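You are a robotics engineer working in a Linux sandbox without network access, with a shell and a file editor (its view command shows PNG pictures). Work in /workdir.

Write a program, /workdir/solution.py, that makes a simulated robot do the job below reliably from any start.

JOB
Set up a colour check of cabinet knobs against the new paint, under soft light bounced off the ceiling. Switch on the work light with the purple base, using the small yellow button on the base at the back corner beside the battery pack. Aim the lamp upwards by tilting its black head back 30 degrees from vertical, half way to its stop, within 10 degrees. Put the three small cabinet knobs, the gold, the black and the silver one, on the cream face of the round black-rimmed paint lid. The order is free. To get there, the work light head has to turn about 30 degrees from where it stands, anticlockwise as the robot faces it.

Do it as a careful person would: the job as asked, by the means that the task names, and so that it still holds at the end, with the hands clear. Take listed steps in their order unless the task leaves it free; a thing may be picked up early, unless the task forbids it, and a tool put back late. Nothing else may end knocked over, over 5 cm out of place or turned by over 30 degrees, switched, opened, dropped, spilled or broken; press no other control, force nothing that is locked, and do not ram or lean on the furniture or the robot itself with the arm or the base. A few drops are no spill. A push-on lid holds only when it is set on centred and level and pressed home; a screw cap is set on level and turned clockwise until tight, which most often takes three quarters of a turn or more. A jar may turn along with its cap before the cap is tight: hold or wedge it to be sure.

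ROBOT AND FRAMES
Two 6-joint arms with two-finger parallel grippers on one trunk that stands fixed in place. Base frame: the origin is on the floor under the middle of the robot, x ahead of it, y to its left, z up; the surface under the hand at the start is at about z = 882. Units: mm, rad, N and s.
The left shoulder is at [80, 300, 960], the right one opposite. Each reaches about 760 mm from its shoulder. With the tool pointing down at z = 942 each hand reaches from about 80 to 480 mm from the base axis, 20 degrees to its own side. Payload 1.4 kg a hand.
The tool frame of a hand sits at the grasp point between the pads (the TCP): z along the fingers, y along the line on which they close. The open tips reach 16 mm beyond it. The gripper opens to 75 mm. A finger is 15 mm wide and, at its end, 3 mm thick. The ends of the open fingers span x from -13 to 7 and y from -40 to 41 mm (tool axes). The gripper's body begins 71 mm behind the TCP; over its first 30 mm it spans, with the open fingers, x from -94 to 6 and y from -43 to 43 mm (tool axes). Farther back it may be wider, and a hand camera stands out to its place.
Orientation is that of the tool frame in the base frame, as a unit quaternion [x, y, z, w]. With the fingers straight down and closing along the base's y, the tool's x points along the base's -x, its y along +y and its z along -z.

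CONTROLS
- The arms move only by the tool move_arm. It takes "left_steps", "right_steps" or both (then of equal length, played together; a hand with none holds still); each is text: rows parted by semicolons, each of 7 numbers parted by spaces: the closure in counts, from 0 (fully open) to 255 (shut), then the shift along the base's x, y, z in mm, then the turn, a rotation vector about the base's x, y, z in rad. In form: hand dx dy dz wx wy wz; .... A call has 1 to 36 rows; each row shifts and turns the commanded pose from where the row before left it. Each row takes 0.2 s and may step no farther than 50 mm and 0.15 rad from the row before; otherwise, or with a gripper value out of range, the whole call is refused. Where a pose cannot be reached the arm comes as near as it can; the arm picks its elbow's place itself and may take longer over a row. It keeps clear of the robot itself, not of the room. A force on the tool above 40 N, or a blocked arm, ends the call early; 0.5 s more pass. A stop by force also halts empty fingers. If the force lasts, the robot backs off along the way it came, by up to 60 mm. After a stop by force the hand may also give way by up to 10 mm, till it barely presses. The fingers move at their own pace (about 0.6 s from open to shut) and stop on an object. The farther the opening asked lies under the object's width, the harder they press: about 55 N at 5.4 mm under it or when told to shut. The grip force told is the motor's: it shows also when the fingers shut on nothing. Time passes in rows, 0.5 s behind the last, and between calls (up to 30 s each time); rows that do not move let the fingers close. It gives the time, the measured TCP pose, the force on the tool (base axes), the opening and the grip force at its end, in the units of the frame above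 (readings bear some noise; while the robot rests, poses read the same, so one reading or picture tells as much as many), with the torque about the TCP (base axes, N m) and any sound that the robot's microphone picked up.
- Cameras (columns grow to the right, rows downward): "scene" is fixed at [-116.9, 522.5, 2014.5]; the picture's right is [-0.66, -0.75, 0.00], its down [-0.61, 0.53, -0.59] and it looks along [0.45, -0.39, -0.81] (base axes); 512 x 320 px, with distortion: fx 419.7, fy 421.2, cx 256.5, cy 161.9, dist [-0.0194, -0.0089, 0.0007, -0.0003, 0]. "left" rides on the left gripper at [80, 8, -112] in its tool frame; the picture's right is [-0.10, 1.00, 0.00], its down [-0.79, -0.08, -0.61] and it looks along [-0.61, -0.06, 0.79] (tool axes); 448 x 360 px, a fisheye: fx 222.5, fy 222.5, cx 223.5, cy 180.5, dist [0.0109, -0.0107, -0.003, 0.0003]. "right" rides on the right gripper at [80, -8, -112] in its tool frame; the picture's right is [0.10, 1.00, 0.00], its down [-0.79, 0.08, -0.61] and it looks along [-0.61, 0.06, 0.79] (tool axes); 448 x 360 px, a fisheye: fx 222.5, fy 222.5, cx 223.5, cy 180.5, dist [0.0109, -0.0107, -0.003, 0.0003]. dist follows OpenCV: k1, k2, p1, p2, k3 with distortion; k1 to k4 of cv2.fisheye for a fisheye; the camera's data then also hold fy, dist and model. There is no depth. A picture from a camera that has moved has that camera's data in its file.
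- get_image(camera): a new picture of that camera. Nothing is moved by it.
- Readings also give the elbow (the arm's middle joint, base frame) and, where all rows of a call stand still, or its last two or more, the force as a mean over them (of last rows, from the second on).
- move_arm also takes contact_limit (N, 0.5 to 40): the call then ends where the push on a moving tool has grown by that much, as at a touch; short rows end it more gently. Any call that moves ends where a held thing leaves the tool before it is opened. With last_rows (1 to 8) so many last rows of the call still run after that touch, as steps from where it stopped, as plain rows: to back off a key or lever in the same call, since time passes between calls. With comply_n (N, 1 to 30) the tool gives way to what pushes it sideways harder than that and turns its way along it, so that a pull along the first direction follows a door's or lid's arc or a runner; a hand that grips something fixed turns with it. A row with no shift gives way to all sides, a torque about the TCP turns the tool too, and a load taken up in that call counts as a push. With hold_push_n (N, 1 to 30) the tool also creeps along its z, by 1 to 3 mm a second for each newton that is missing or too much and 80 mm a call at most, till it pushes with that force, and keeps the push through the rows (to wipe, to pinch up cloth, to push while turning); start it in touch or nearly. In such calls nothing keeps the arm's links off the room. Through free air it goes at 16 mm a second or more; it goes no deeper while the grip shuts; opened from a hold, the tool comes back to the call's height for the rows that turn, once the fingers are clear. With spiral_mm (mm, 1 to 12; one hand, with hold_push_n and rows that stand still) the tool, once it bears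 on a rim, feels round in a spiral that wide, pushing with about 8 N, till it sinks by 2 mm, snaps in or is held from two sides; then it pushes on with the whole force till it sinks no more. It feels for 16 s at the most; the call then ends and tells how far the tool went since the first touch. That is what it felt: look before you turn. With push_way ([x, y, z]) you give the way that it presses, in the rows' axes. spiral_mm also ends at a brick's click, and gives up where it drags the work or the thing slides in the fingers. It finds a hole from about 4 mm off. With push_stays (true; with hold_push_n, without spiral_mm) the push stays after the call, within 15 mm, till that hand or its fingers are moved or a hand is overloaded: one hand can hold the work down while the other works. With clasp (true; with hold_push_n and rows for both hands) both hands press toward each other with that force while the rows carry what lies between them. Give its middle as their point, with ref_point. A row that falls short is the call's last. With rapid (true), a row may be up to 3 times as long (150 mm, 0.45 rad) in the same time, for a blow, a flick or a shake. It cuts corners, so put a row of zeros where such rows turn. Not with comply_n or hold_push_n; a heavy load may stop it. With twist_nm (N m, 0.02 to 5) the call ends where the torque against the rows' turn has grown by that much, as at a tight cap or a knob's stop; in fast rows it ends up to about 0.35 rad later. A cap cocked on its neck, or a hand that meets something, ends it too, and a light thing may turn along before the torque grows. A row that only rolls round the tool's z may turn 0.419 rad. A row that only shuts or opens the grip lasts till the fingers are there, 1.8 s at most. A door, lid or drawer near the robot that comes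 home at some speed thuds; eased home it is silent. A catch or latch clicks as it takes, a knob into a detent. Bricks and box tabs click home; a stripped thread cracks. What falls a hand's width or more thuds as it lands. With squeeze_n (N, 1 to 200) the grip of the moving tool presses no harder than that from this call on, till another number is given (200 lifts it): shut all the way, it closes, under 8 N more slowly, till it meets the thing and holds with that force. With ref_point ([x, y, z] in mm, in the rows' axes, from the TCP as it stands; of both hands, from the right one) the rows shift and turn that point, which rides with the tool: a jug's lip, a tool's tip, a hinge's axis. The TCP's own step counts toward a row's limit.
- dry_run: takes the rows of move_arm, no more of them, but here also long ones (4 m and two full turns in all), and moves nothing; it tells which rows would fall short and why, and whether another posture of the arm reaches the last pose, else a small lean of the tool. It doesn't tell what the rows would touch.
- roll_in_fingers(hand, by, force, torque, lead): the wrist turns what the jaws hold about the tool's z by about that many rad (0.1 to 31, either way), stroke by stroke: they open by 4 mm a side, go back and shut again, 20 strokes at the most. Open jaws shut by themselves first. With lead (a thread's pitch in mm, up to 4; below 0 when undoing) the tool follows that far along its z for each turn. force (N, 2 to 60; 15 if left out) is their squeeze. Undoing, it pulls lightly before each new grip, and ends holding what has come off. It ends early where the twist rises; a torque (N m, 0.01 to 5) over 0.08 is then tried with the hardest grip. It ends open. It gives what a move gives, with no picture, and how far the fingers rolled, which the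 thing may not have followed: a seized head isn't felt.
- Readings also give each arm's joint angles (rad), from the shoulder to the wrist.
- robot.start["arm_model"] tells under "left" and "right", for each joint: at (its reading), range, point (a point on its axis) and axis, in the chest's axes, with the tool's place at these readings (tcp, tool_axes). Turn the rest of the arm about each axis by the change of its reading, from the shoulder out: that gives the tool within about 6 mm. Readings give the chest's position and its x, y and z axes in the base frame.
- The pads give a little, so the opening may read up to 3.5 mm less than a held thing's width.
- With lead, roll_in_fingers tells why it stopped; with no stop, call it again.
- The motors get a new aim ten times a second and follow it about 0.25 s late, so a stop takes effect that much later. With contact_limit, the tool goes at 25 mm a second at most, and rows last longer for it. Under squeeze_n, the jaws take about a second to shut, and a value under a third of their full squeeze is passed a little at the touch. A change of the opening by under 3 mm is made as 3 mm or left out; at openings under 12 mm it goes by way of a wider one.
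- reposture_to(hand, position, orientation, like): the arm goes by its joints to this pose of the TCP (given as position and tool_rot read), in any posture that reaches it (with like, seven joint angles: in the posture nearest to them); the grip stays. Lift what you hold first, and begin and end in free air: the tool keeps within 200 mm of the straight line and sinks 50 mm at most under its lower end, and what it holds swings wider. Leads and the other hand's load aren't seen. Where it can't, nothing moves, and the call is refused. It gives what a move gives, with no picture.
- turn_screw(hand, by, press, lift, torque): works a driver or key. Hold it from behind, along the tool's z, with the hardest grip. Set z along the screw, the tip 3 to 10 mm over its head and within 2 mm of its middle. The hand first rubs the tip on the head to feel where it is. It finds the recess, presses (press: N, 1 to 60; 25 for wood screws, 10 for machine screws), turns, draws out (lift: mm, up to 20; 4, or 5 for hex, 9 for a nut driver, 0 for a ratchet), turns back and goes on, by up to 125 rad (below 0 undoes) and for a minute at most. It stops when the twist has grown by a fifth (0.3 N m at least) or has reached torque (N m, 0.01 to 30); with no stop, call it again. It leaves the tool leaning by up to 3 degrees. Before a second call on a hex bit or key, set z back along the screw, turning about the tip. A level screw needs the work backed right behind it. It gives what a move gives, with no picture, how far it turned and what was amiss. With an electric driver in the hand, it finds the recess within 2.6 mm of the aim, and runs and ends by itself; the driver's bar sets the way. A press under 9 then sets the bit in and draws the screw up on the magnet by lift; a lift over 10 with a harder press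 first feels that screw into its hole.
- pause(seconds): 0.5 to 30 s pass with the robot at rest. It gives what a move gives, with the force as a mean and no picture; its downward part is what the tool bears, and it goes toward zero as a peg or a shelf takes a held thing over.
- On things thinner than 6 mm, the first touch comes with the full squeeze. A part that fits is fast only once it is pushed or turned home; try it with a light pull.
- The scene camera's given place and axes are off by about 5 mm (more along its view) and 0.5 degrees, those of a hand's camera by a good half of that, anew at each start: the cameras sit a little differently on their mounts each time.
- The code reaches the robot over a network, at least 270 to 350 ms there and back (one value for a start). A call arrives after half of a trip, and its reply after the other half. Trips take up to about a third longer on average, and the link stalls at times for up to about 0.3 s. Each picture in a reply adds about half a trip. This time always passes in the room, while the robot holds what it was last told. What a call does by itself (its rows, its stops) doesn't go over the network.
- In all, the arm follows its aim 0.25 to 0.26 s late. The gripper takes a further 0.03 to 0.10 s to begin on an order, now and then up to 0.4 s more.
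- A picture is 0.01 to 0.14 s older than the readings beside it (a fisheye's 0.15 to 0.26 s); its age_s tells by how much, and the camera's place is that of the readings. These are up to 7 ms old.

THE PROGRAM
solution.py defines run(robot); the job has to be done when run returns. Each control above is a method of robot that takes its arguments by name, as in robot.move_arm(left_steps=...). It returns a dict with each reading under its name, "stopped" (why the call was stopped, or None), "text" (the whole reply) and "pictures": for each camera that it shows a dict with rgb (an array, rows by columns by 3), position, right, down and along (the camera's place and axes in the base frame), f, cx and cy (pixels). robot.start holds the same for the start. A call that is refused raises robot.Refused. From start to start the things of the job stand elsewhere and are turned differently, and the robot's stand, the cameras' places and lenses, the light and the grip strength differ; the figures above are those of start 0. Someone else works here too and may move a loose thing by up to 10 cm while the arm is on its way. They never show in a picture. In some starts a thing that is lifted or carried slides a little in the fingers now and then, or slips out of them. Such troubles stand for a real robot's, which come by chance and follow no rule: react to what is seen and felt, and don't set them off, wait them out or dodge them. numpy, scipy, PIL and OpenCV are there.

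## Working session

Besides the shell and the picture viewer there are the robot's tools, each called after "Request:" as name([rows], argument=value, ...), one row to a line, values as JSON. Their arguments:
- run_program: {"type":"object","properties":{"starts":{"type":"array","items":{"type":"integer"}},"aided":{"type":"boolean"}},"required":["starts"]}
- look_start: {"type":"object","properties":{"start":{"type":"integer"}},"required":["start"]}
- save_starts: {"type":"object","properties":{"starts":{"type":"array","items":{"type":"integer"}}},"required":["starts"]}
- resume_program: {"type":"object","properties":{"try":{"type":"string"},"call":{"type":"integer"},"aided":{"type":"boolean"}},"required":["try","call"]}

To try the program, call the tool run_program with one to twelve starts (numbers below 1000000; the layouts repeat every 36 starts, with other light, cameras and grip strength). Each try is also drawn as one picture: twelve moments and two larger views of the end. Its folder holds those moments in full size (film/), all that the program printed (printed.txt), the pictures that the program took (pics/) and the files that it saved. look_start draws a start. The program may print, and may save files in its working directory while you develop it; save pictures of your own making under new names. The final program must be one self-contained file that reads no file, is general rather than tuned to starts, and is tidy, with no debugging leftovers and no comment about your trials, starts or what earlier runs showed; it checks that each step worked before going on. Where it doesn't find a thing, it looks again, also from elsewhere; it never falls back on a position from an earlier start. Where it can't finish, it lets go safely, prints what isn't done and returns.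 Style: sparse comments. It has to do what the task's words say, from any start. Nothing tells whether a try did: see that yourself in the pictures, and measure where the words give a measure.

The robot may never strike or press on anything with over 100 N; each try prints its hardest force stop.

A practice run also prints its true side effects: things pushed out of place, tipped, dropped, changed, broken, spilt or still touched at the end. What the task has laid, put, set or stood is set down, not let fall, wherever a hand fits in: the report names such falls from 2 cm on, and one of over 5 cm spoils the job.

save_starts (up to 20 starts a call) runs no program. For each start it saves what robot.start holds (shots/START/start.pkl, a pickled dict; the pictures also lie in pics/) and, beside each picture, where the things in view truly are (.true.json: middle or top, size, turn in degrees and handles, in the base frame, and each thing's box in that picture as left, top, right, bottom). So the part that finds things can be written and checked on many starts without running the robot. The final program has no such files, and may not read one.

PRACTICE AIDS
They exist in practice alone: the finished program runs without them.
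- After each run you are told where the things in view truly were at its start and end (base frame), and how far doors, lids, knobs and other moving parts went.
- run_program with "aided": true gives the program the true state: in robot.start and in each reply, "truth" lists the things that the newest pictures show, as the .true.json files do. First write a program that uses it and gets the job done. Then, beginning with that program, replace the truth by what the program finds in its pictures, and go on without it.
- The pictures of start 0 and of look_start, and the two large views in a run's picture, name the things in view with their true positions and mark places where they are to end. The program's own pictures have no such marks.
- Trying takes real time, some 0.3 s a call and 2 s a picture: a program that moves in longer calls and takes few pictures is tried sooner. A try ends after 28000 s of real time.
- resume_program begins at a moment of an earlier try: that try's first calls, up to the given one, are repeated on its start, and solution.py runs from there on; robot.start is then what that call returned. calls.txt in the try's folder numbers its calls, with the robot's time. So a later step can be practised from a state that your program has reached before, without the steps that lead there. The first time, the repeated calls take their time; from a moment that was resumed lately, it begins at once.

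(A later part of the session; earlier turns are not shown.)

View /workdir/view/a.png

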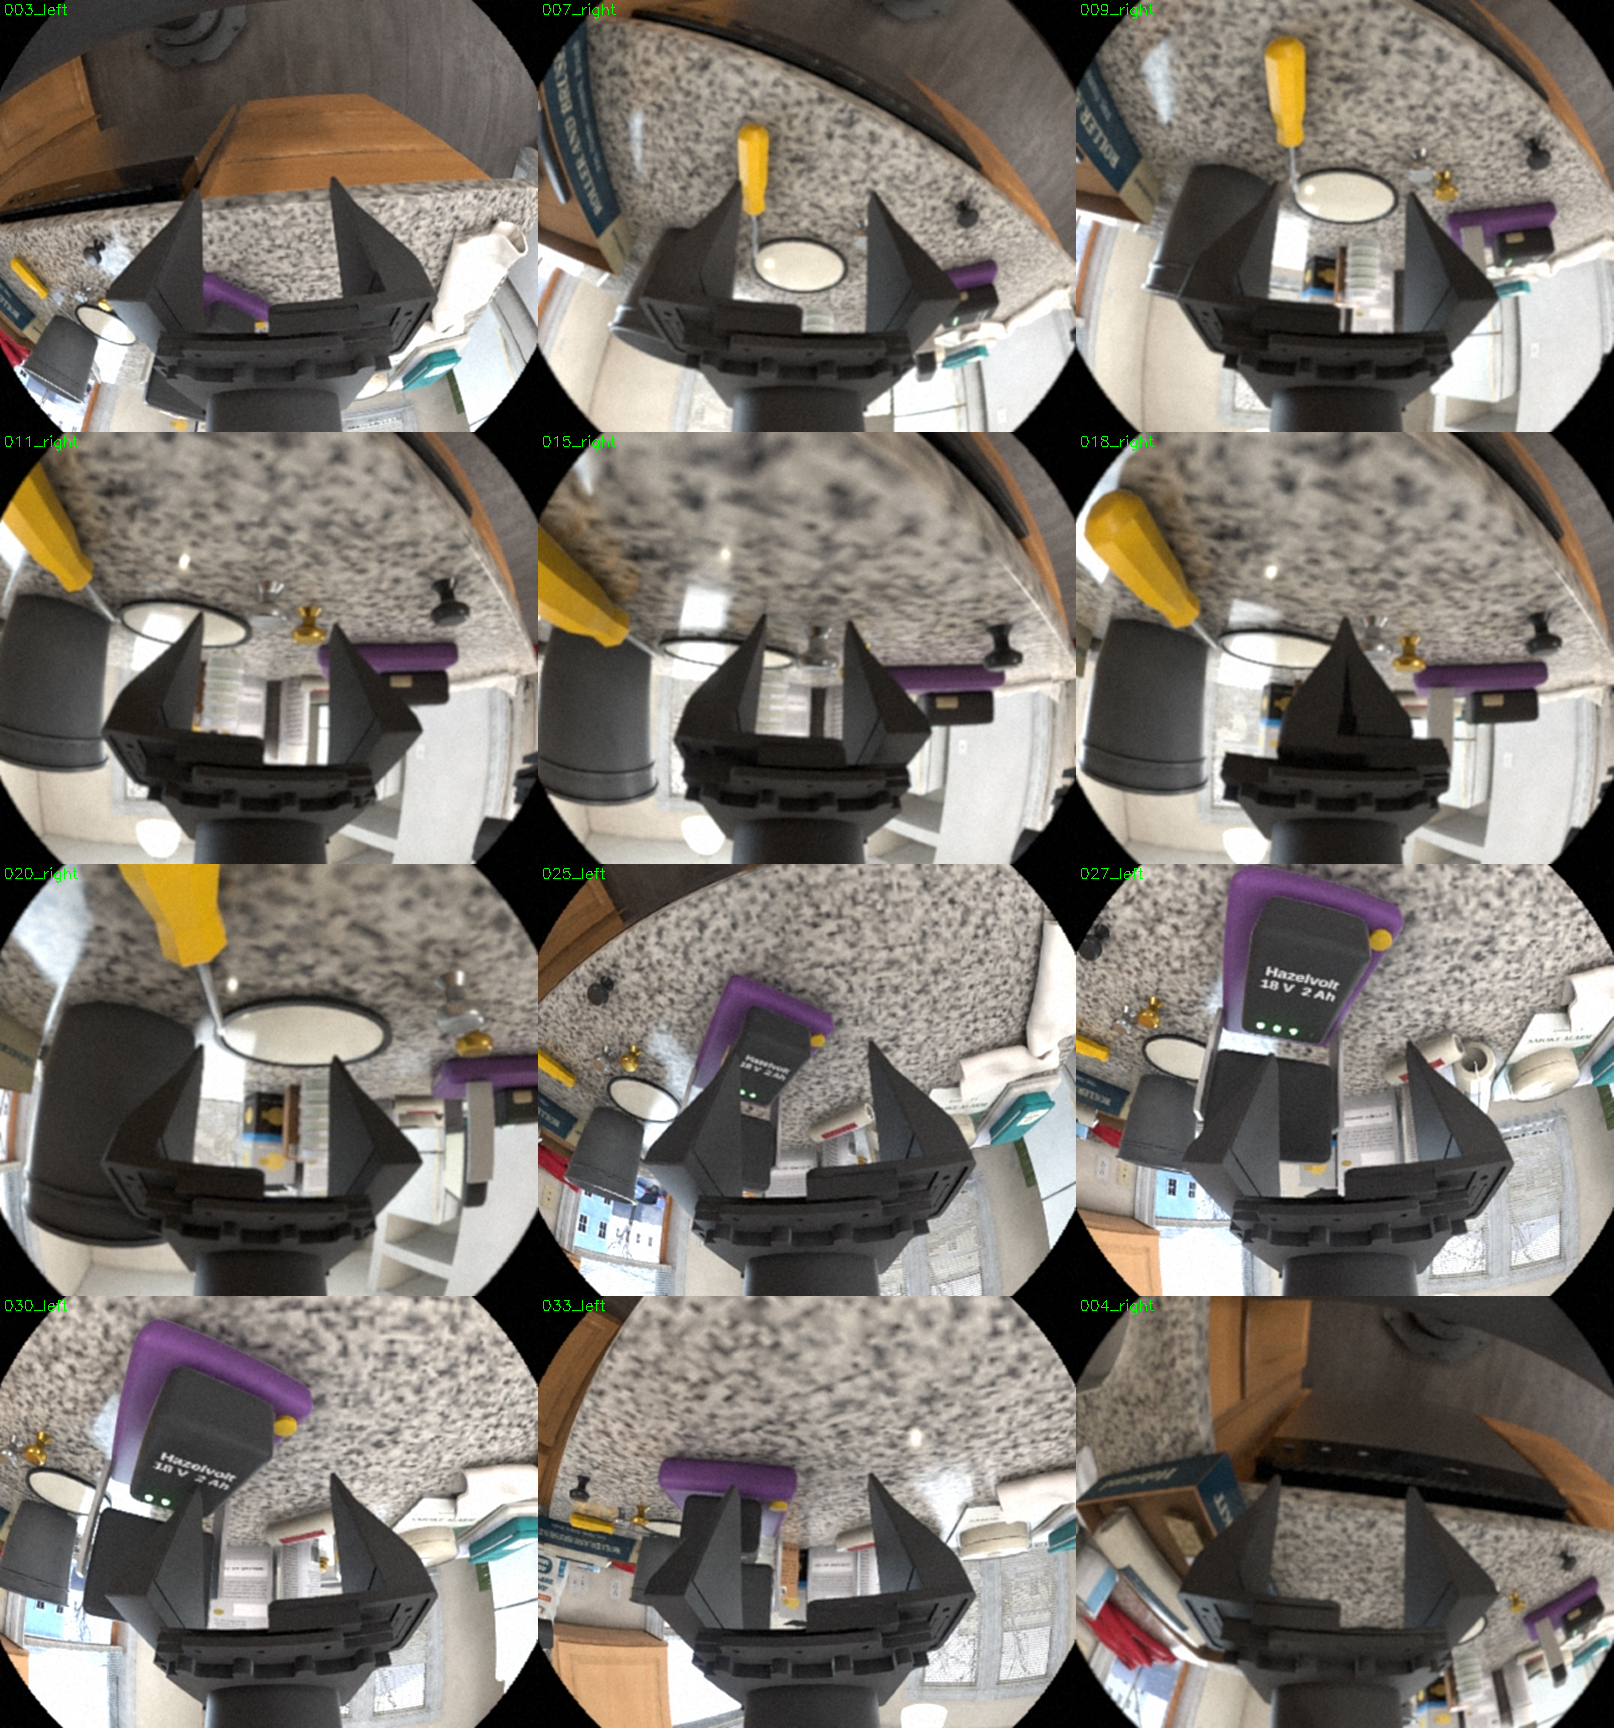

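```bash
cd /workdir; cat > dev/kin.py <<'E'
import numpy as np
from scipy.spatial.transform import Rotation as Rot

def rotvec(R):
    return Rot.from_matrix(R).as_rotvec()

def turn(w):
    return Rot.from_rotvec(w).as_matrix()

def tool_rot(az, tilt, roll=0.0):
    return Rot.from_euler('ZYZ', [az, 180 - tilt, roll], degrees=True).as_matrix()

class Kin:
    USED = [0, 1, 3, 4, 5, 6]
    def __init__(s, start, side):
        m = start['arm_model'][side]
        chest = np.array(start['chest position']); C = np.array(start['chest axes']).T
        s.at = np.array(m['at'])[s.USED]
        s.lo, s.hi = np.array(m['range'])[s.USED].T
        s.point = np.array(m['point'])[s.USED] @ C.T + chest
        s.axis = np.array(m['axis'])[s.USED] @ C.T
        s.axis /= np.linalg.norm(s.axis, axis=1, keepdims=True)
        s.tcp = C @ m['tcp'] + chest
        s.R = Rot.from_matrix(C @ np.array(m['tool_axes']).T).as_matrix()
    def fk(s, q):
        R, t = np.eye(3), np.zeros(3)
        pts, axes = [], []
        for r, c, a in zip(turn(s.axis * (q - s.at)[:, None]), s.point, s.axis):
            pts.append(R @ c + t); axes.append(R @ a)
            t = t + R @ (c - r @ c); R = R @ r
        p = R @ s.tcp + t
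        pts, axes = np.array(pts), np.array(axes)
        J = np.vstack([np.cross(axes, p - pts).T, axes.T])
        return p, R @ s.R, J, pts
    def ik(s, p, R, q=None):
        q = s.at.copy() if q is None else q.copy()
        W = np.array([1, 1, 1, 200, 200, 200.])
        for _ in range(60):
            p0, R0, J, _ = s.fk(q)
            e = np.r_[p - p0, rotvec(R @ R0.T)] * W
            if np.linalg.norm(e) < 0.05: return q
            J = J * W[:, None]
            dq = np.linalg.solve(J.T @ J + 25 * np.eye(6), J.T @ e)
            q = q + dq * min(1, 0.4 / np.abs(dq).max())
            q[2] = max(q[2], 0.26)
        return None
    def margin(s, p, R):
        q = s.ik(np.array(p, float), R)
        if q is None: return -1
        lo = s.lo.copy(); lo[2] = 0.24
        return min((q - lo).min(), (s.hi - q).min())
E
cat > dev/t1.py <<'E'
import sys; sys.path.insert(0,'dev')
from kin import *
import pickle
st=pickle.load(open('shots/0/start.pkl','rb'))
log=pickle.load(open('runs/004_start0/log.pkl','rb'))
K={s:Kin(st,s) for s in('left','right')}
for e in log:
    if e['cam']=='scene': continue
    s=e['cam'];S=e['state']
    q=np.array(S[s+'_joint angles'])[Kin.USED]
    p,R,_,_=K[s].fk(q)
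    Rm=Rot.from_quat(S[s+'_tool_rot']).as_matrix()
    pic=e['reply']['pictures'][s]
    print(s,np.round(S[s+'_position'],0),(p-S[s+'_position']).round(1),np.degrees(rotvec(R@Rm.T)).round(2),q.round(2),(Rm.T@(pic['position']-S[s+'_position'])).round(1))
print(tool_rot(0,0).round(2),tool_rot(0,30).round(2))
k=K['right']
for z in(935,950,980,1020,1060,1100,1150,1200):
    row=[]
    for r in range(300,701,40):
        ok=[t for t in range(-30,100,2) if k.margin([60+r,-300,z],tool_rot(0,t))>0.08]
        row.append('%3d:%3d..%-3d'%(r,ok[0],ok[-1]) if ok else '%3d:   -    '%r)
    print(z,' '.join(row))
E
python3 dev/t1.py
```

```text
left [ 306.  302. 1034.] [-0.  -0.1 -0.4] [0.07 0.02 0.07] [ 0.    0.04  1.57  1.48  1.58 -0.  ] [  80.6    8.4 -112.6]
right [ 295. -299. 1031.] [0.  0.2 0. ] [ 0.04 -0.21 -0.07] [ 0.    0.05  1.57  1.52  1.56 -0.01] [  79.9   -8.3 -111.3]
right [ 406. -156. 1036.] [-0.3 -0.3 -0.1] [-0.    0.01 -0.05] [0.39 0.48 0.97 1.52 1.57 0.04] [  79.4   -8.2 -110.8]
right [ 457. -145. 1031.] [-0.1  0.7 -0.1] [-0.03  0.05  0.07] [0.36 0.34 1.25 1.07 1.54 0.02] [  79.6   -8.5 -111.4]
right [479. -56. 967.] [-0.5  0.  -0.1] [0.05 0.06 0.04] [0.52 0.38 1.53 0.56 1.55 0.05] [  79.9   -8.9 -111.5]
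right [482. -67. 933.] [ 0.3 -0.1  0.4] [ 0.07 -0.06  0.01] [0.49 0.37 1.69 0.37 1.54 0.05] [  79.6   -8.7 -111.3]
right [476. -80. 949.] [-0.1  0.2 -0.3] [-0.01  0.02  0.01] [0.48 0.36 1.62 0.52 1.55 0.04] [  79.8   -8.5 -111.3]
right [ 577. -126.  968.] [-0.2  0.6 -0.2] [0.06 0.03 0.06] [0.31 0.6  1.21 0.61 1.53 0.02] [  79.7   -8.7 -111.3]
left [ 467.  264. 1065.] [ 0.3  0.1 -0.1] [-0.01 -0.09 -0.11] [ 0.09  0.46  0.9   1.42  1.56 -0.06] [  79.7    8.8 -113. ]
left [ 568.  223. 1104.] [-0.3 -0.5 -0.3] [-0.02  0.07 -0.04] [ 0.13  0.7   0.46  1.28  1.46 -0.16] [  75.9    9.6 -107.2]
left [530. 253. 992.] [-0.1 -0.1  0.4] [ 0.02 -0.13 -0.03] [ 0.08  0.48  1.21  0.94  1.51 -0.  ] [  81.7    9.7 -107.6]
left [495. 331. 987.] [-0.4 -0.5 -0.6] [-0.1   0.1  -0.07] [-0.18  0.26  1.59  0.73  1.15 -0.56] [  79.9    8.5 -113. ]
[[-1.  0.  0.]
 [ 0.  1.  0.]
 [-0.  0. -1.]] [[-0.87  0.    0.5 ]
 [ 0.    1.    0.  ]
 [-0.5   0.   -0.87]]
935 300:-14..72  340: -8..80  380: -4..88  420:  2..90  460:  8..92  500: 14..94  540: 24..96  580: 32..98  620: 40..98  660: 50..98  700: 60..98 
950 300:-10..76  340: -6..82  380: -2..90  420:  4..92  460: 10..94  500: 16..96  540: 24..98  580: 34..98  620: 42..98  660: 52..98  700: 60..98 
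980 300: -4..82  340:  0..88  380:  4..96  420:  8..96  460: 14..96  500: 20..98  540: 28..98  580: 36..98  620: 44..98  660: 54..98  700: 64..98 
1020 300:  4..90  340:  6..96  380: 10..98  420: 14..98  460: 20..98  500: 26..98  540: 34..98  580: 42..98  620: 50..98  660: 58..98  700: 68..98 
1060 300: 12..98  340: 14..98  380: 18..98  420: 20..98  460: 26..98  500: 32..98  540: 38..98  580: 46..98  620: 54..98  660: 62..98  700: 72..98 
1100 300: 22..98  340: 22..98  380: 24..98  420: 28..98  460: 32..98  500: 38..98  540: 44..98  580: 52..98  620: 60..98  660: 68..98  700: 78..98 
1150 300: 32..98  340: 32..98  380: 34..98  420: 36..98  460: 40..98  500: 46..98  540: 54..98  580: 60..98  620: 68..98  660: 76..98  700: 84..98 
1200 300: 42..98  340: 42..98  380: 44..98  420: 46..98  460: 50..98  500: 56..98  540: 62..98  580: 68..98  620: 76..98  660: 84..98  700: 94..98 
```

```bash
cd /workdir; cat > dev/cam.py <<'E'
import numpy as np, cv2
from scipy.spatial.transform import Rotation as Rot
class Cam:
    def __init__(s, pic):
        s.rgb = pic['rgb']; s.p = np.array(pic['position'], float)
        s.R = Rot.from_matrix(np.array([pic['right'], pic['down'], pic['along']]).T).as_matrix()
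        s.f = np.array([pic['f'], pic.get('fy', pic['f'])]); s.c = np.array([pic['cx'], pic['cy']])
        s.k = np.array(pic.get('dist', np.zeros(5)), float); s.fish = pic.get('model') == 'fisheye'
    def pix(s, v):
        k = s.k
        if s.fish:
            r = np.hypot(v[..., 0], v[..., 1]) + 1e-9
            a = np.arctan2(r, v[..., 2]); b = a * a
            xy = v[..., :2] * (a * (1 + b * (k[0] + b * (k[1] + b * (k[2] + b * k[3])))) / r)[..., None]
        else:
            x, y = v[..., 0] / v[..., 2], v[..., 1] / v[..., 2]
            b = x * x + y * y; g = 1 + b * (k[0] + b * (k[1] + b * k[4]))
            xy = np.stack([x * g + 2 * k[2] * x * y + k[3] * (b + 2 * x * x), y * g + k[2] * (b + 2 * y * y) + 2 * k[3] * x * y], -1)
        return xy * s.f + s.c
    def project(s, P):
        return s.pix((np.asarray(P, float) - s.p) @ s.R)
    def bearing(s, uv):
        uv = np.asarray(uv, float); xy = (uv - s.c) / s.f
        for _ in range(8):
            if s.fish:
                a = np.linalg.norm(xy, axis=-1, keepdims=True) + 1e-9
                v = np.concatenate([xy * np.sin(a) / a, np.cos(a)], -1)
            else:
                v = np.concatenate([xy, np.ones_like(xy[..., :1])], -1)
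            xy = xy + (uv - s.pix(v)) / s.f
        return v / np.linalg.norm(v, axis=-1, keepdims=True)
    def hit(s, uv, z):
        d = s.bearing(uv) @ s.R.T
        return s.p + d * ((z - s.p[2]) / d[..., 2:])
E
cat > dev/t2.py <<'E'
import sys; sys.path.insert(0,'dev')
from cam import *
import pickle
log=pickle.load(open('runs/004_start0/log.pkl','rb'))
ims=[]
a=np.linspace(0,2*np.pi,40)
circ=lambda c,r,z:np.c_[c[0]+r*np.cos(a),c[1]+r*np.sin(a),z+0*a]
for i in (3,4,8,11,12,13):
    e=log[i]
    c=Cam(e['reply']['pictures'][e['cam']]); S=1.8
    im=cv2.resize(c.rgb[...,::-1],None,fx=S,fy=S,interpolation=cv2.INTER_CUBIC)
    def dr(P): cv2.polylines(im,[((c.project(P)+.5)*S*16-8).astype(np.int32)],False,(0,255,0),1,cv2.LINE_AA,4)
    for t in e['reply']['truth']:
        if t['name']=='cabinet knob': dr(circ(t['centre'],15.5,938));dr(circ(t['centre'],9,915))
        if t['name']=='paint can lid': dr(circ(t['centre'],75,922))
        if t['name']=='work light button': dr(circ(t['centre'],7,950))
    ims.append(im)
print(e['reply']['truth'][:2], e['reply']['taken'])
ims=[i for i in ims if i.shape==ims[0].shape]
cv2.imwrite('view/a.png',np.vstack([np.hstack(ims[i:i+2]) for i in (0,2,4)]))
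E
python3 dev/t2.py
```

```text
[{'name': 'work light button', 'centre': [553.0, 262.0, 948.0], 'handles': [[553.0, 262.0, 950.0]], 'moves': 'slides', 'axis': [0.0, 0.0, -1.0], 'now': -0.0, 'shut_open': [0.0, 3.0]}, {'name': 'work light head', 'centre': [609.0, 141.0, 1030.0], 'handles': [[609.0, 141.0, 1075.0]], 'moves': 'turns', 'axis': [-0.71, -0.71, 0.0], 'pivot': [609.0, 141.0, 1030.0], 'now': 0.0, 'shut_open': [0.0, 60.0]}] Traceback (most recent call last):
  File "/workdir/dev/t2.py", line 20, in <module>
    cv2.imwrite('view/a.png',np.vstack([np.hstack(ims[i:i+2]) for i in (0,2,4)]))
                             ~~~~~~~~~^^^^^^^^^^^^^^^^^^^^^^^^^^^^^^^^^^^^^^^^^^
    return _nx.concatenate(arrs, 0, dtype=dtype, casting=casting)
           ~~~~~~~~~~~~~~~^^^^^^^^^^^^^^^^^^^^^^^^^^^^^^^^^^^^^^^
ValueError: all the input array dimensions except for the concatenation axis must match exactly, but along dimension 1, the array at index 0 has size 1612 and the array at index 2 has size 806
```

View /workdir/view/a.png

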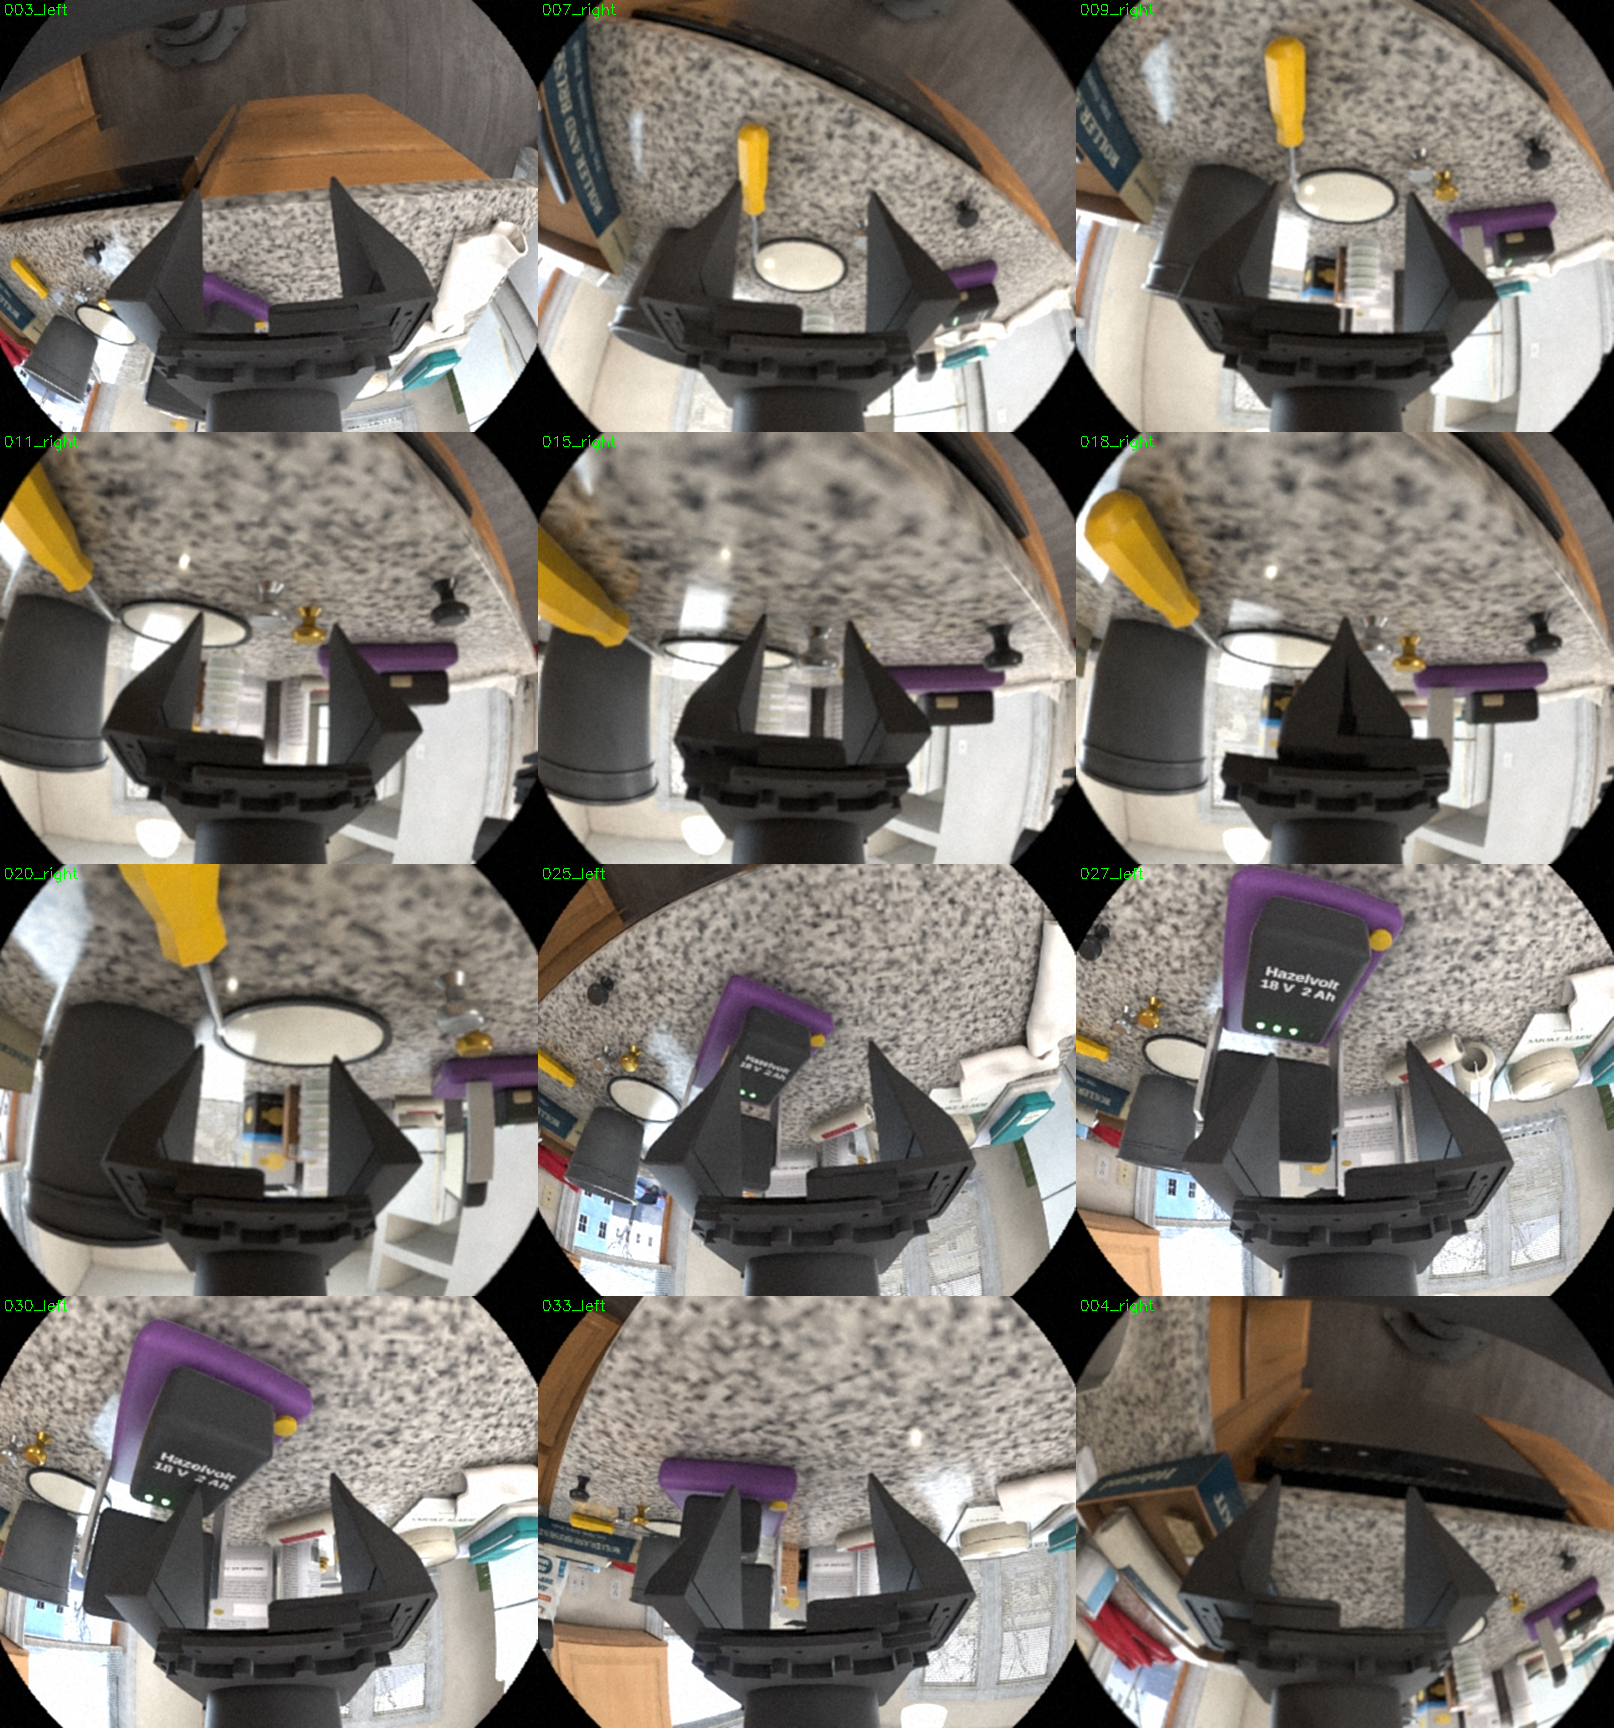

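```bash
cd /workdir; rm view/a.png; sed -i 's/for i in (3,4,8,11,12,13)/for i in (3,4,9,11)/; s/for i in (0,2,4)/for i in (0,2)/; s/S=1.8/S=1.5/' dev/t2.py; python3 dev/t2.py >/dev/null; python3 -c "
import json;print(open('runs/004_start0/pics/007_right.json').read())"
```

```text
{"position": [319.1, -197.9, 1133.1], "right": [-0.4345, 0.9007, -0.0035], "down": [0.6145, 0.2993, 0.73], "along": [0.6585, 0.3151, -0.6835], "f": 222.5, "cx": 223.5, "cy": 180.5, "fy": 222.5, "dist": [0.0109, -0.0107, -0.003, 0.0003], "model": "fisheye", "age_s": 0.203}
```

View /workdir/view/a.png

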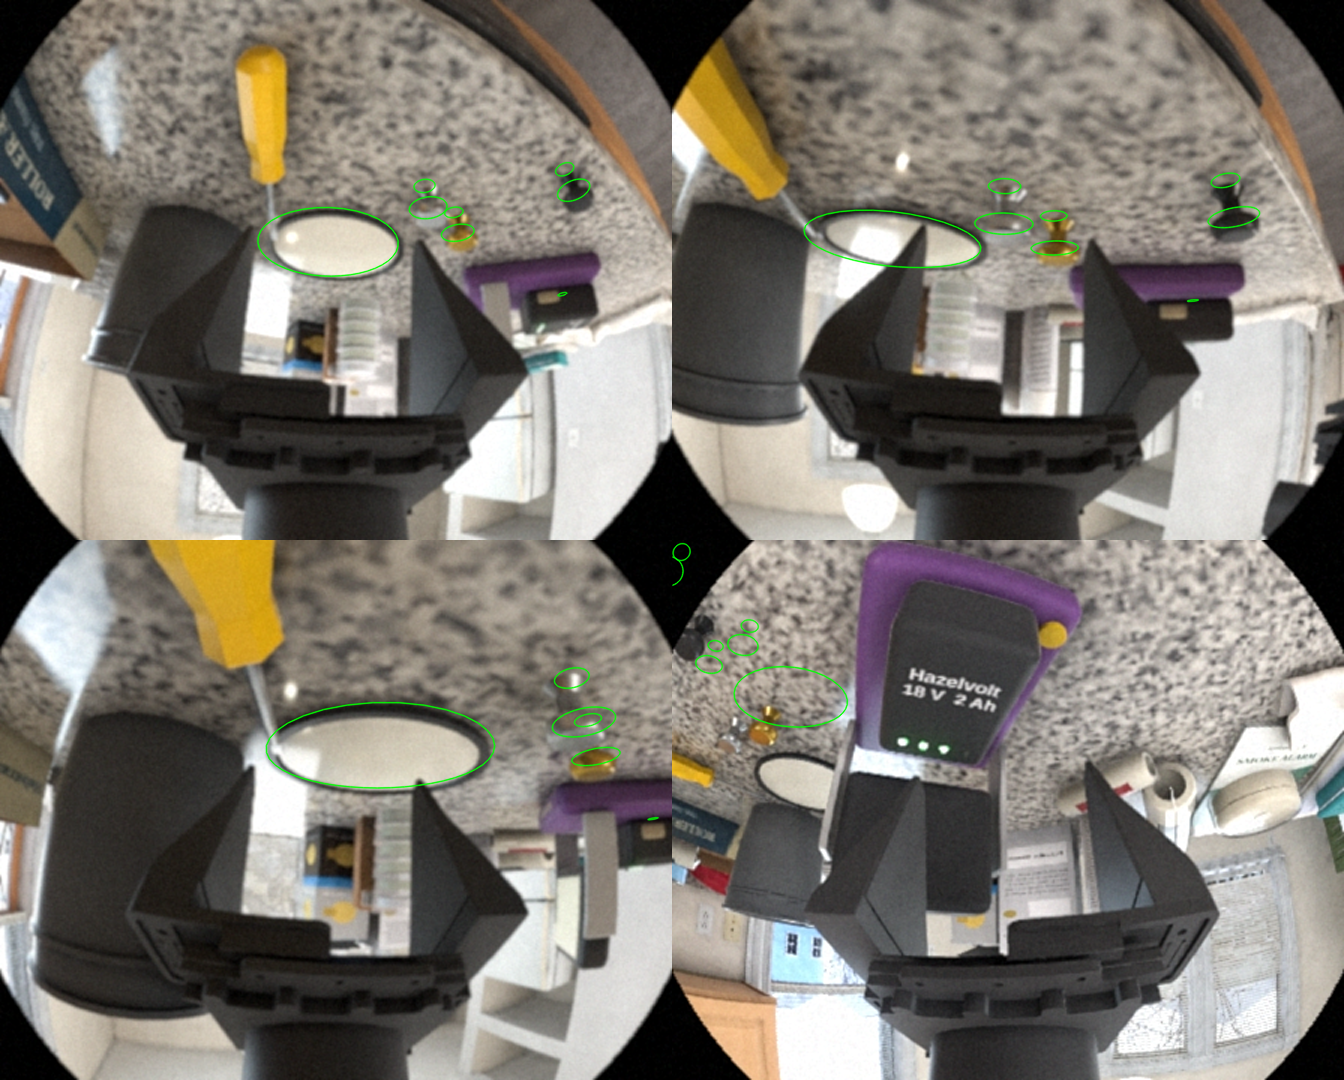

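```bash
cd /workdir; cat > dev/t3.py <<'E'
import sys; sys.path.insert(0,'dev')
from cam import *
import pickle
from scipy.optimize import least_squares
log=pickle.load(open('runs/004_start0/log.pkl','rb'))
def fit(i,P,uv):
    e=log[i];c=Cam(e['reply']['pictures'][e['cam']]);p0,R0=c.p.copy(),c.R.copy()
    def f(x):
        c.p=p0+x[:3];c.R=Rot.from_rotvec(x[3:]).as_matrix()@R0
        return np.r_[(c.project(P)-uv).ravel(),x[:3]/100]
    r=least_squares(f,np.zeros(6));print(i,p0,r.x[:3].round(1),np.degrees(r.x[3:]).round(1),r.fun.round(1), e['reply']['pictures'][e['cam']]['age_s'])
fit(11,[[553,262,950],[526,10,938],[509,-40,938],[420,52,938]],np.array([[1053-672,635-540],[762-672,733-540],[730-672,741-540],[688-672,644-540]])/1.5)
for i in (10,11,12,14): print({k:v for k,v in log[i]['state'].items() if k.startswith('left') or k=='t'})
E
python3 dev/t3.py; cat runs/004_start0/calls.txt | tail -10
```

```text
11 [ 450.2  272.1 1135.2] [ -0.6  13.1 -37.9] [ 0.7 15.7 -1.5] [-0.1  0.1  0.5 -0.2 -0.1  0.4 -0.3 -0.3 -0.   0.1 -0.4] 0.228
{'t': 25.4, 'left_position': [466.8, 264.0, 1065.3], 'left_tool_rot': [0.075, 0.981, -0.009, 0.179], 'left_wrist_force': [-8.6, 1.6, -10.5], 'left_torque': [-0.12, -0.81, 0.06], 'left_finger_gap': 75.0, 'left_gripper_force': 0.0, 'left_joint angles': [0.089, 0.461, 0.0, 0.902, 1.417, 1.557, -0.063], 'left_elbow': [197.3, 288.0, 1195.9], 'left hand out of reach, approached as far as the arm can': 'row 5 (row 5: joint 4 at its end (1 is at the shoulder); short by 12.0 mm and 0.017 rad)', "left joints allow a turn about the tool's z of": [2.094, -2.094]}
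{'t': 27.9, 'left_position': [568.1, 222.7, 1103.6], 'left_tool_rot': [0.156, 0.924, -0.047, 0.346], 'left_wrist_force': [-9.7, 1.5, -7.2], 'left_mean force': [-8.28, 1.3, -6.2], 'left_torque': [-0.06, -0.64, 0.07], 'left_finger_gap': 75.0, 'left_gripper_force': 0.1, 'left_joint angles': [0.129, 0.703, 0.0, 0.456, 1.278, 1.457, -0.164], 'left_elbow': [249.1, 276.1, 1161.1], "left joints allow a turn about the tool's z of": [1.92, -2.269]}
{'t': 30.4, 'left_position': [530.3, 253.1, 992.0], 'left_tool_rot': [0.046, 0.966, -0.041, 0.251], 'left_wrist_force': [6.3, -1.9, 8.9], 'left_mean force': [4.39, -2.95, 9.15], 'left_torque': [-0.18, 0.18, -0.1], 'left_finger_gap': 75.0, 'left_gripper_force': 0.1, 'left_joint angles': [0.077, 0.483, 0.0, 1.211, 0.935, 1.506, -0.002], 'left_elbow': [202.1, 289.1, 1194.1], "left joints allow a turn about the tool's z of": [2.094, -2.094]}
{'t': 33.4, 'left_position': [494.9, 330.8, 986.9], 'left_tool_rot': [0.233, 0.912, -0.09, 0.326], 'left_wrist_force': [3.7, 0.2, -0.4], 'left_mean force': [4.7, 0.75, 0.0], 'left_torque': [-0.03, -0.06, 0.03], 'left_finger_gap': 75.0, 'left_gripper_force': 0.1, 'left_joint angles': [-0.178, 0.258, 0.0, 1.592, 0.73, 1.148, -0.555], 'left_elbow': [145.8, 315.9, 1215.1], "left joints allow a turn about the tool's z of": [1.396, -2.618]}
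20 25.4 s move_arm
21 25.7 s get_image
22 27.9 s move_arm
23 28.3 s get_image
24 30.4 s move_arm
25 30.8 s get_image
26 31.3 s get_image
27 33.4 s move_arm
28 33.8 s get_image
29 36.8 s move_arm
```

```bash
cd /workdir; rm view/a.png; sed -i 's/for i in (3,4,9,11)/for i in (10,12,14,0)/' dev/t2.py; python3 dev/t2.py >/dev/null
```

```text
(no output)
```

View /workdir/view/a.png

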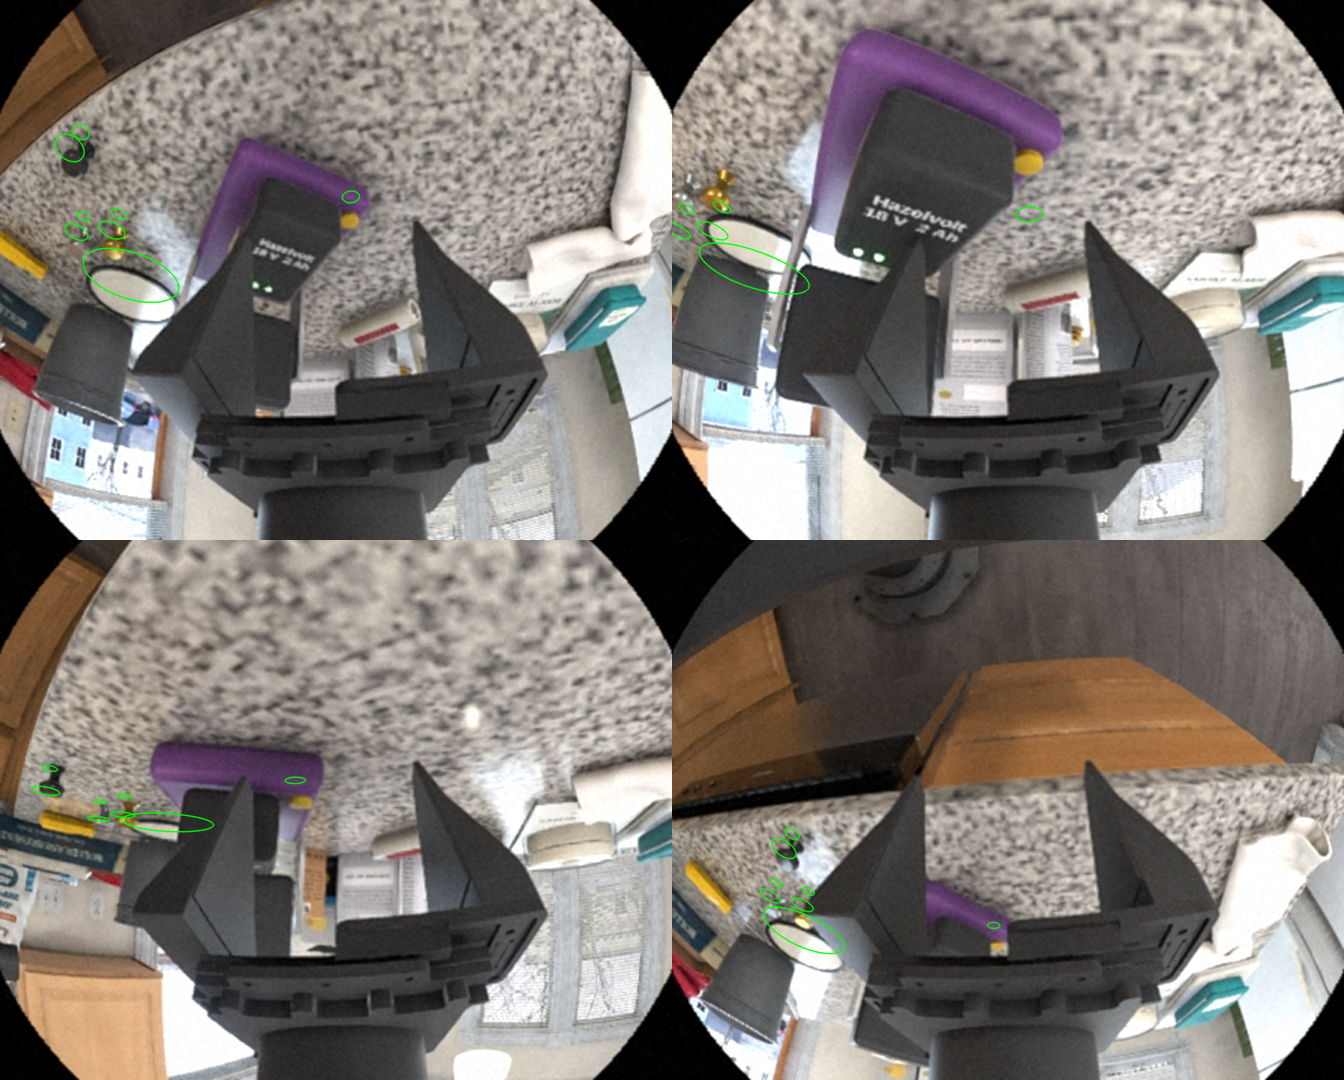

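```bash
cd /workdir; cat > dev/lib1.py <<'E'
import pickle
LOG = []
class Arm:
    def __init__(s, robot, side):
        s.robot, s.side = robot, side
        s.kin = Kin(robot.start, side)
        s.base = s.kin.point[0][:2]
        s.grip = 0
        s.read(robot.start)
    def read(s, r):
        s.last = r
        s.p = np.array(r[s.side+'_position']); s.R = Rot.from_quat(r[s.side+'_tool_rot']).as_matrix()
        s.q = np.array(r[s.side+'_joint angles'])[Kin.USED]
    def az(s, p):
        return np.degrees(np.arctan2(p[1]-s.base[1], p[0]-s.base[0]))
    def least_tilt(s, p, lo=0):
        for t in range(lo, 100, 2):
            if s.kin.margin(p, tool_rot(s.az(p), t)) > 0.15: return t
    def send(s, rows, **kw):
        txt = '; '.join('%d %.3f %.3f %.3f %.5f %.5f %.5f' % (s.grip, *r) for r in rows)
        r = s.robot.move_arm(**{s.side+'_steps': txt}, **kw)
        s.read(r)
        for k in r:
            if 'reach' in k or 'sound' in k or 'heard' in k: print('   !!', k, r[k])
        if r['stopped']: print('   !! stopped', r['stopped'])
    def go(s, p, R=None, joint=False, step=25, still=1, **kw):
        p = np.array(p, float); R = s.R if R is None else R
        n = int(max(1, np.ceil(np.linalg.norm(p-s.p)/step), np.ceil(np.linalg.norm(rotvec(R@s.R.T))/0.1)))
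        q1 = s.kin.ik(p, R, s.q)
        assert q1 is not None and s.kin.margin(p, R) > 0.02, (p, s.kin.margin(p, R))
        if joint:
            n = max(n, int(np.ceil(np.abs(q1-s.q).max()/0.12)))
            path = [s.kin.fk(s.q+(q1-s.q)*u)[:2] for u in np.linspace(0, 1, n+1)]
        else:
            path = [(s.p+(p-s.p)*u, turn(rotvec(R@s.R.T)*u)@s.R) for u in np.linspace(0, 1, n+1)]
        rows = [np.r_[b[0]-a[0], rotvec(b[1]@a[1].T)] for a, b in zip(path, path[1:])]
        s.send(rows+[np.zeros(6)]*still, **kw)
        print(s.side, 'go', p.round(1), 'err', (s.p-p).round(1), np.degrees(rotvec(s.R@R.T)).round(1), 'F', s.last[s.side+'_wrist_force'], 'gap', s.last[s.side+'_finger_gap'], 't', s.last['t'])
    def reach(s, p, R, tol=1.5, tries=5):
        for _ in range(tries):
            if np.linalg.norm(s.p-p) < tol: break
            s.go(p, R)
    def settle(s):
        for i in range(6):
            p = s.p
            s.read(s.robot.pause(seconds=0.5))
            if np.linalg.norm(s.p-p) < 0.3: break
            print('      creep', (s.p-p).round(1))
    def snap(s, tag='', cam=None):
        s.settle()
        r = s.robot.get_image(camera=cam or s.side)
        LOG.append(dict(tag=tag, cam=cam or s.side, reply=r, state={k: v for k, v in s.last.items() if k != 'pictures'}))
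        return r
def dump():
    pickle.dump(LOG, open('log.pkl', 'wb'))
def things(robot, name):
    return [t for t in robot.start['truth'] if t['name'] == name]
E
cat dev/kin.py dev/lib1.py > solution.py; cat >> solution.py <<'E'
def run(robot):
    try: work(robot)
    finally: dump()
def work(robot):
    L, R = Arm(robot, 'left'), Arm(robot, 'right')
    lid = np.array(things(robot, 'paint can lid')[0]['centre'])
    lamp = np.array(things(robot, 'work light')[0]['centre'])
    knobs = [np.array(t['centre']) for t in things(robot, 'cabinet knob')]
    f, l = np.array([1, -1, 0])/2**.5, np.array([1, 1, 0])/2**.5
    for A in (L, R):
        A.go([290, A.base[1], 1000], tool_rot(0, 4))
        A.go([330, A.base[1], 1090], tool_rot(0, 26), joint=True)
    def over(A, p, lo=0, tag='', az=None):
        p = np.array(p, float)
        A.go(p, tool_rot(A.az(p) if az is None else az, A.least_tilt(p, lo)), joint=True)
        A.snap(tag)
    R.snap('scene', 'scene')
    over(R, [470, lid[1]-10, 1110], tag='survey')
    over(R, [440, lid[1]+130, 1110], tag='survey')
    over(R, [560, lid[1]+40, 1100], tag='survey')
    for k in knobs:
        over(R, [k[0], k[1], 1040], 44, 'high')
        Rk = tool_rot(R.az(k), 44)
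        R.go([k[0], k[1], 985], Rk); R.reach(np.array([k[0], k[1], 985]), Rk); R.snap('hover')
        R.go([k[0], k[1], 1040], Rk)
    u = np.r_[lid[:2]-R.base, 0]; u /= np.linalg.norm(u)
    over(R, lid-30*u+[0, 0, 100], 44, 'lid')
    head = lamp+55*f; head[2] = 1030
    over(R, head-110*l+50*f+[0, 0, 60], 44, 'head')
    over(R, head-130*l+[0, 0, 40], 66, 'head', az=45)
    over(R, [450, lid[1], 1110], tag='survey')
    R.go([330, -300, 1090], tool_rot(0, 26), joint=True)
    btn = lamp-70*f+46*l; btn[2] = 950
    over(L, btn+[-30, 10, 170], tag='lamp')
    p = btn+[-10, 20, 90]
    L.go(p, tool_rot(-65, 48), joint=True); L.snap('button')
    L.grip = 255
    L.go(btn+[-10, 20, 50], tool_rot(-65, 46), still=4); L.snap('button')
    L.go(btn+[-30, 30, 120], tool_rot(-40, 46))
    L.go([330, 300, 1090], tool_rot(0, 26), joint=True)
E
cat > dev/t1.py <<'E'
import sys; sys.path.insert(0,'dev')
from kin import *
import pickle
st=pickle.load(open('shots/0/start.pkl','rb'))
K={s:Kin(st,s) for s in('left','right')}
f, l = np.array([1, -1, 0])/2**.5, np.array([1, 1, 0])/2**.5
for y in (180,80,-70):
    lamp=np.array([570,y,0.]); btn=lamp-70*f+46*l+[0,0,950]; head=lamp+55*f+[0,0,1030]
    for dz in (12,50,90):
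        print(y,dz,[(az,next((t for t in range(0,90,2) if K['left'].margin(btn+[0,0,dz],tool_rot(az,t))>0.1),None)) for az in (-45,-55,-65,-75,-85,-95)])
    print('  ',K['left'].margin(btn+[-10,20,90],tool_rot(-65,48)),K['left'].margin(btn+[-10,20,50],tool_rot(-65,46)),K['left'].margin(btn+[-30,30,120],tool_rot(-40,46)))
    print(' head',[(az,next((t for t in range(0,100,2) if K['right'].margin(head-35*l+[0,0,32],tool_rot(az,t))>0.1),None)) for az in (45,)],K['right'].margin(head-130*l+[0,0,40],tool_rot(45,66)))
E
python3 dev/t1.py
```

```text
180 12 [(-45, 20), (-55, 22), (-65, 26), (-75, 38), (-85, None), (-95, None)]
180 50 [(-45, 26), (-55, 30), (-65, 36), (-75, 56), (-85, None), (-95, None)]
180 90 [(-45, 34), (-55, 38), (-65, 48), (-75, 76), (-85, None), (-95, None)]
   0.12252607511119429 0.30424690049639525 0.534671575512115
 head [(45, 66)] 1.1484234545926328
80 12 [(-45, 22), (-55, 24), (-65, 26), (-75, 32), (-85, 44), (-95, None)]
80 50 [(-45, 28), (-55, 30), (-65, 34), (-75, 40), (-85, 58), (-95, None)]
80 90 [(-45, 34), (-55, 36), (-65, 42), (-75, 50), (-85, 72), (-95, None)]
   0.4216884977098998 0.5566793629376956 0.6686410477396177
 head [(45, 54)] 1.1878627616882618
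-70 12 [(-45, 34), (-55, 34), (-65, 38), (-75, 42), (-85, 48), (-95, 64)]
-70 50 [(-45, 38), (-55, 40), (-65, 42), (-75, 48), (-85, 56), (-95, 70)]
-70 90 [(-45, 44), (-55, 44), (-65, 48), (-75, 54), (-85, 62), (-95, 76)]
   0.5130494908331527 0.6849754293991974 0.6706785622798684
 head [(45, 44)] 0.8438631081424119
```

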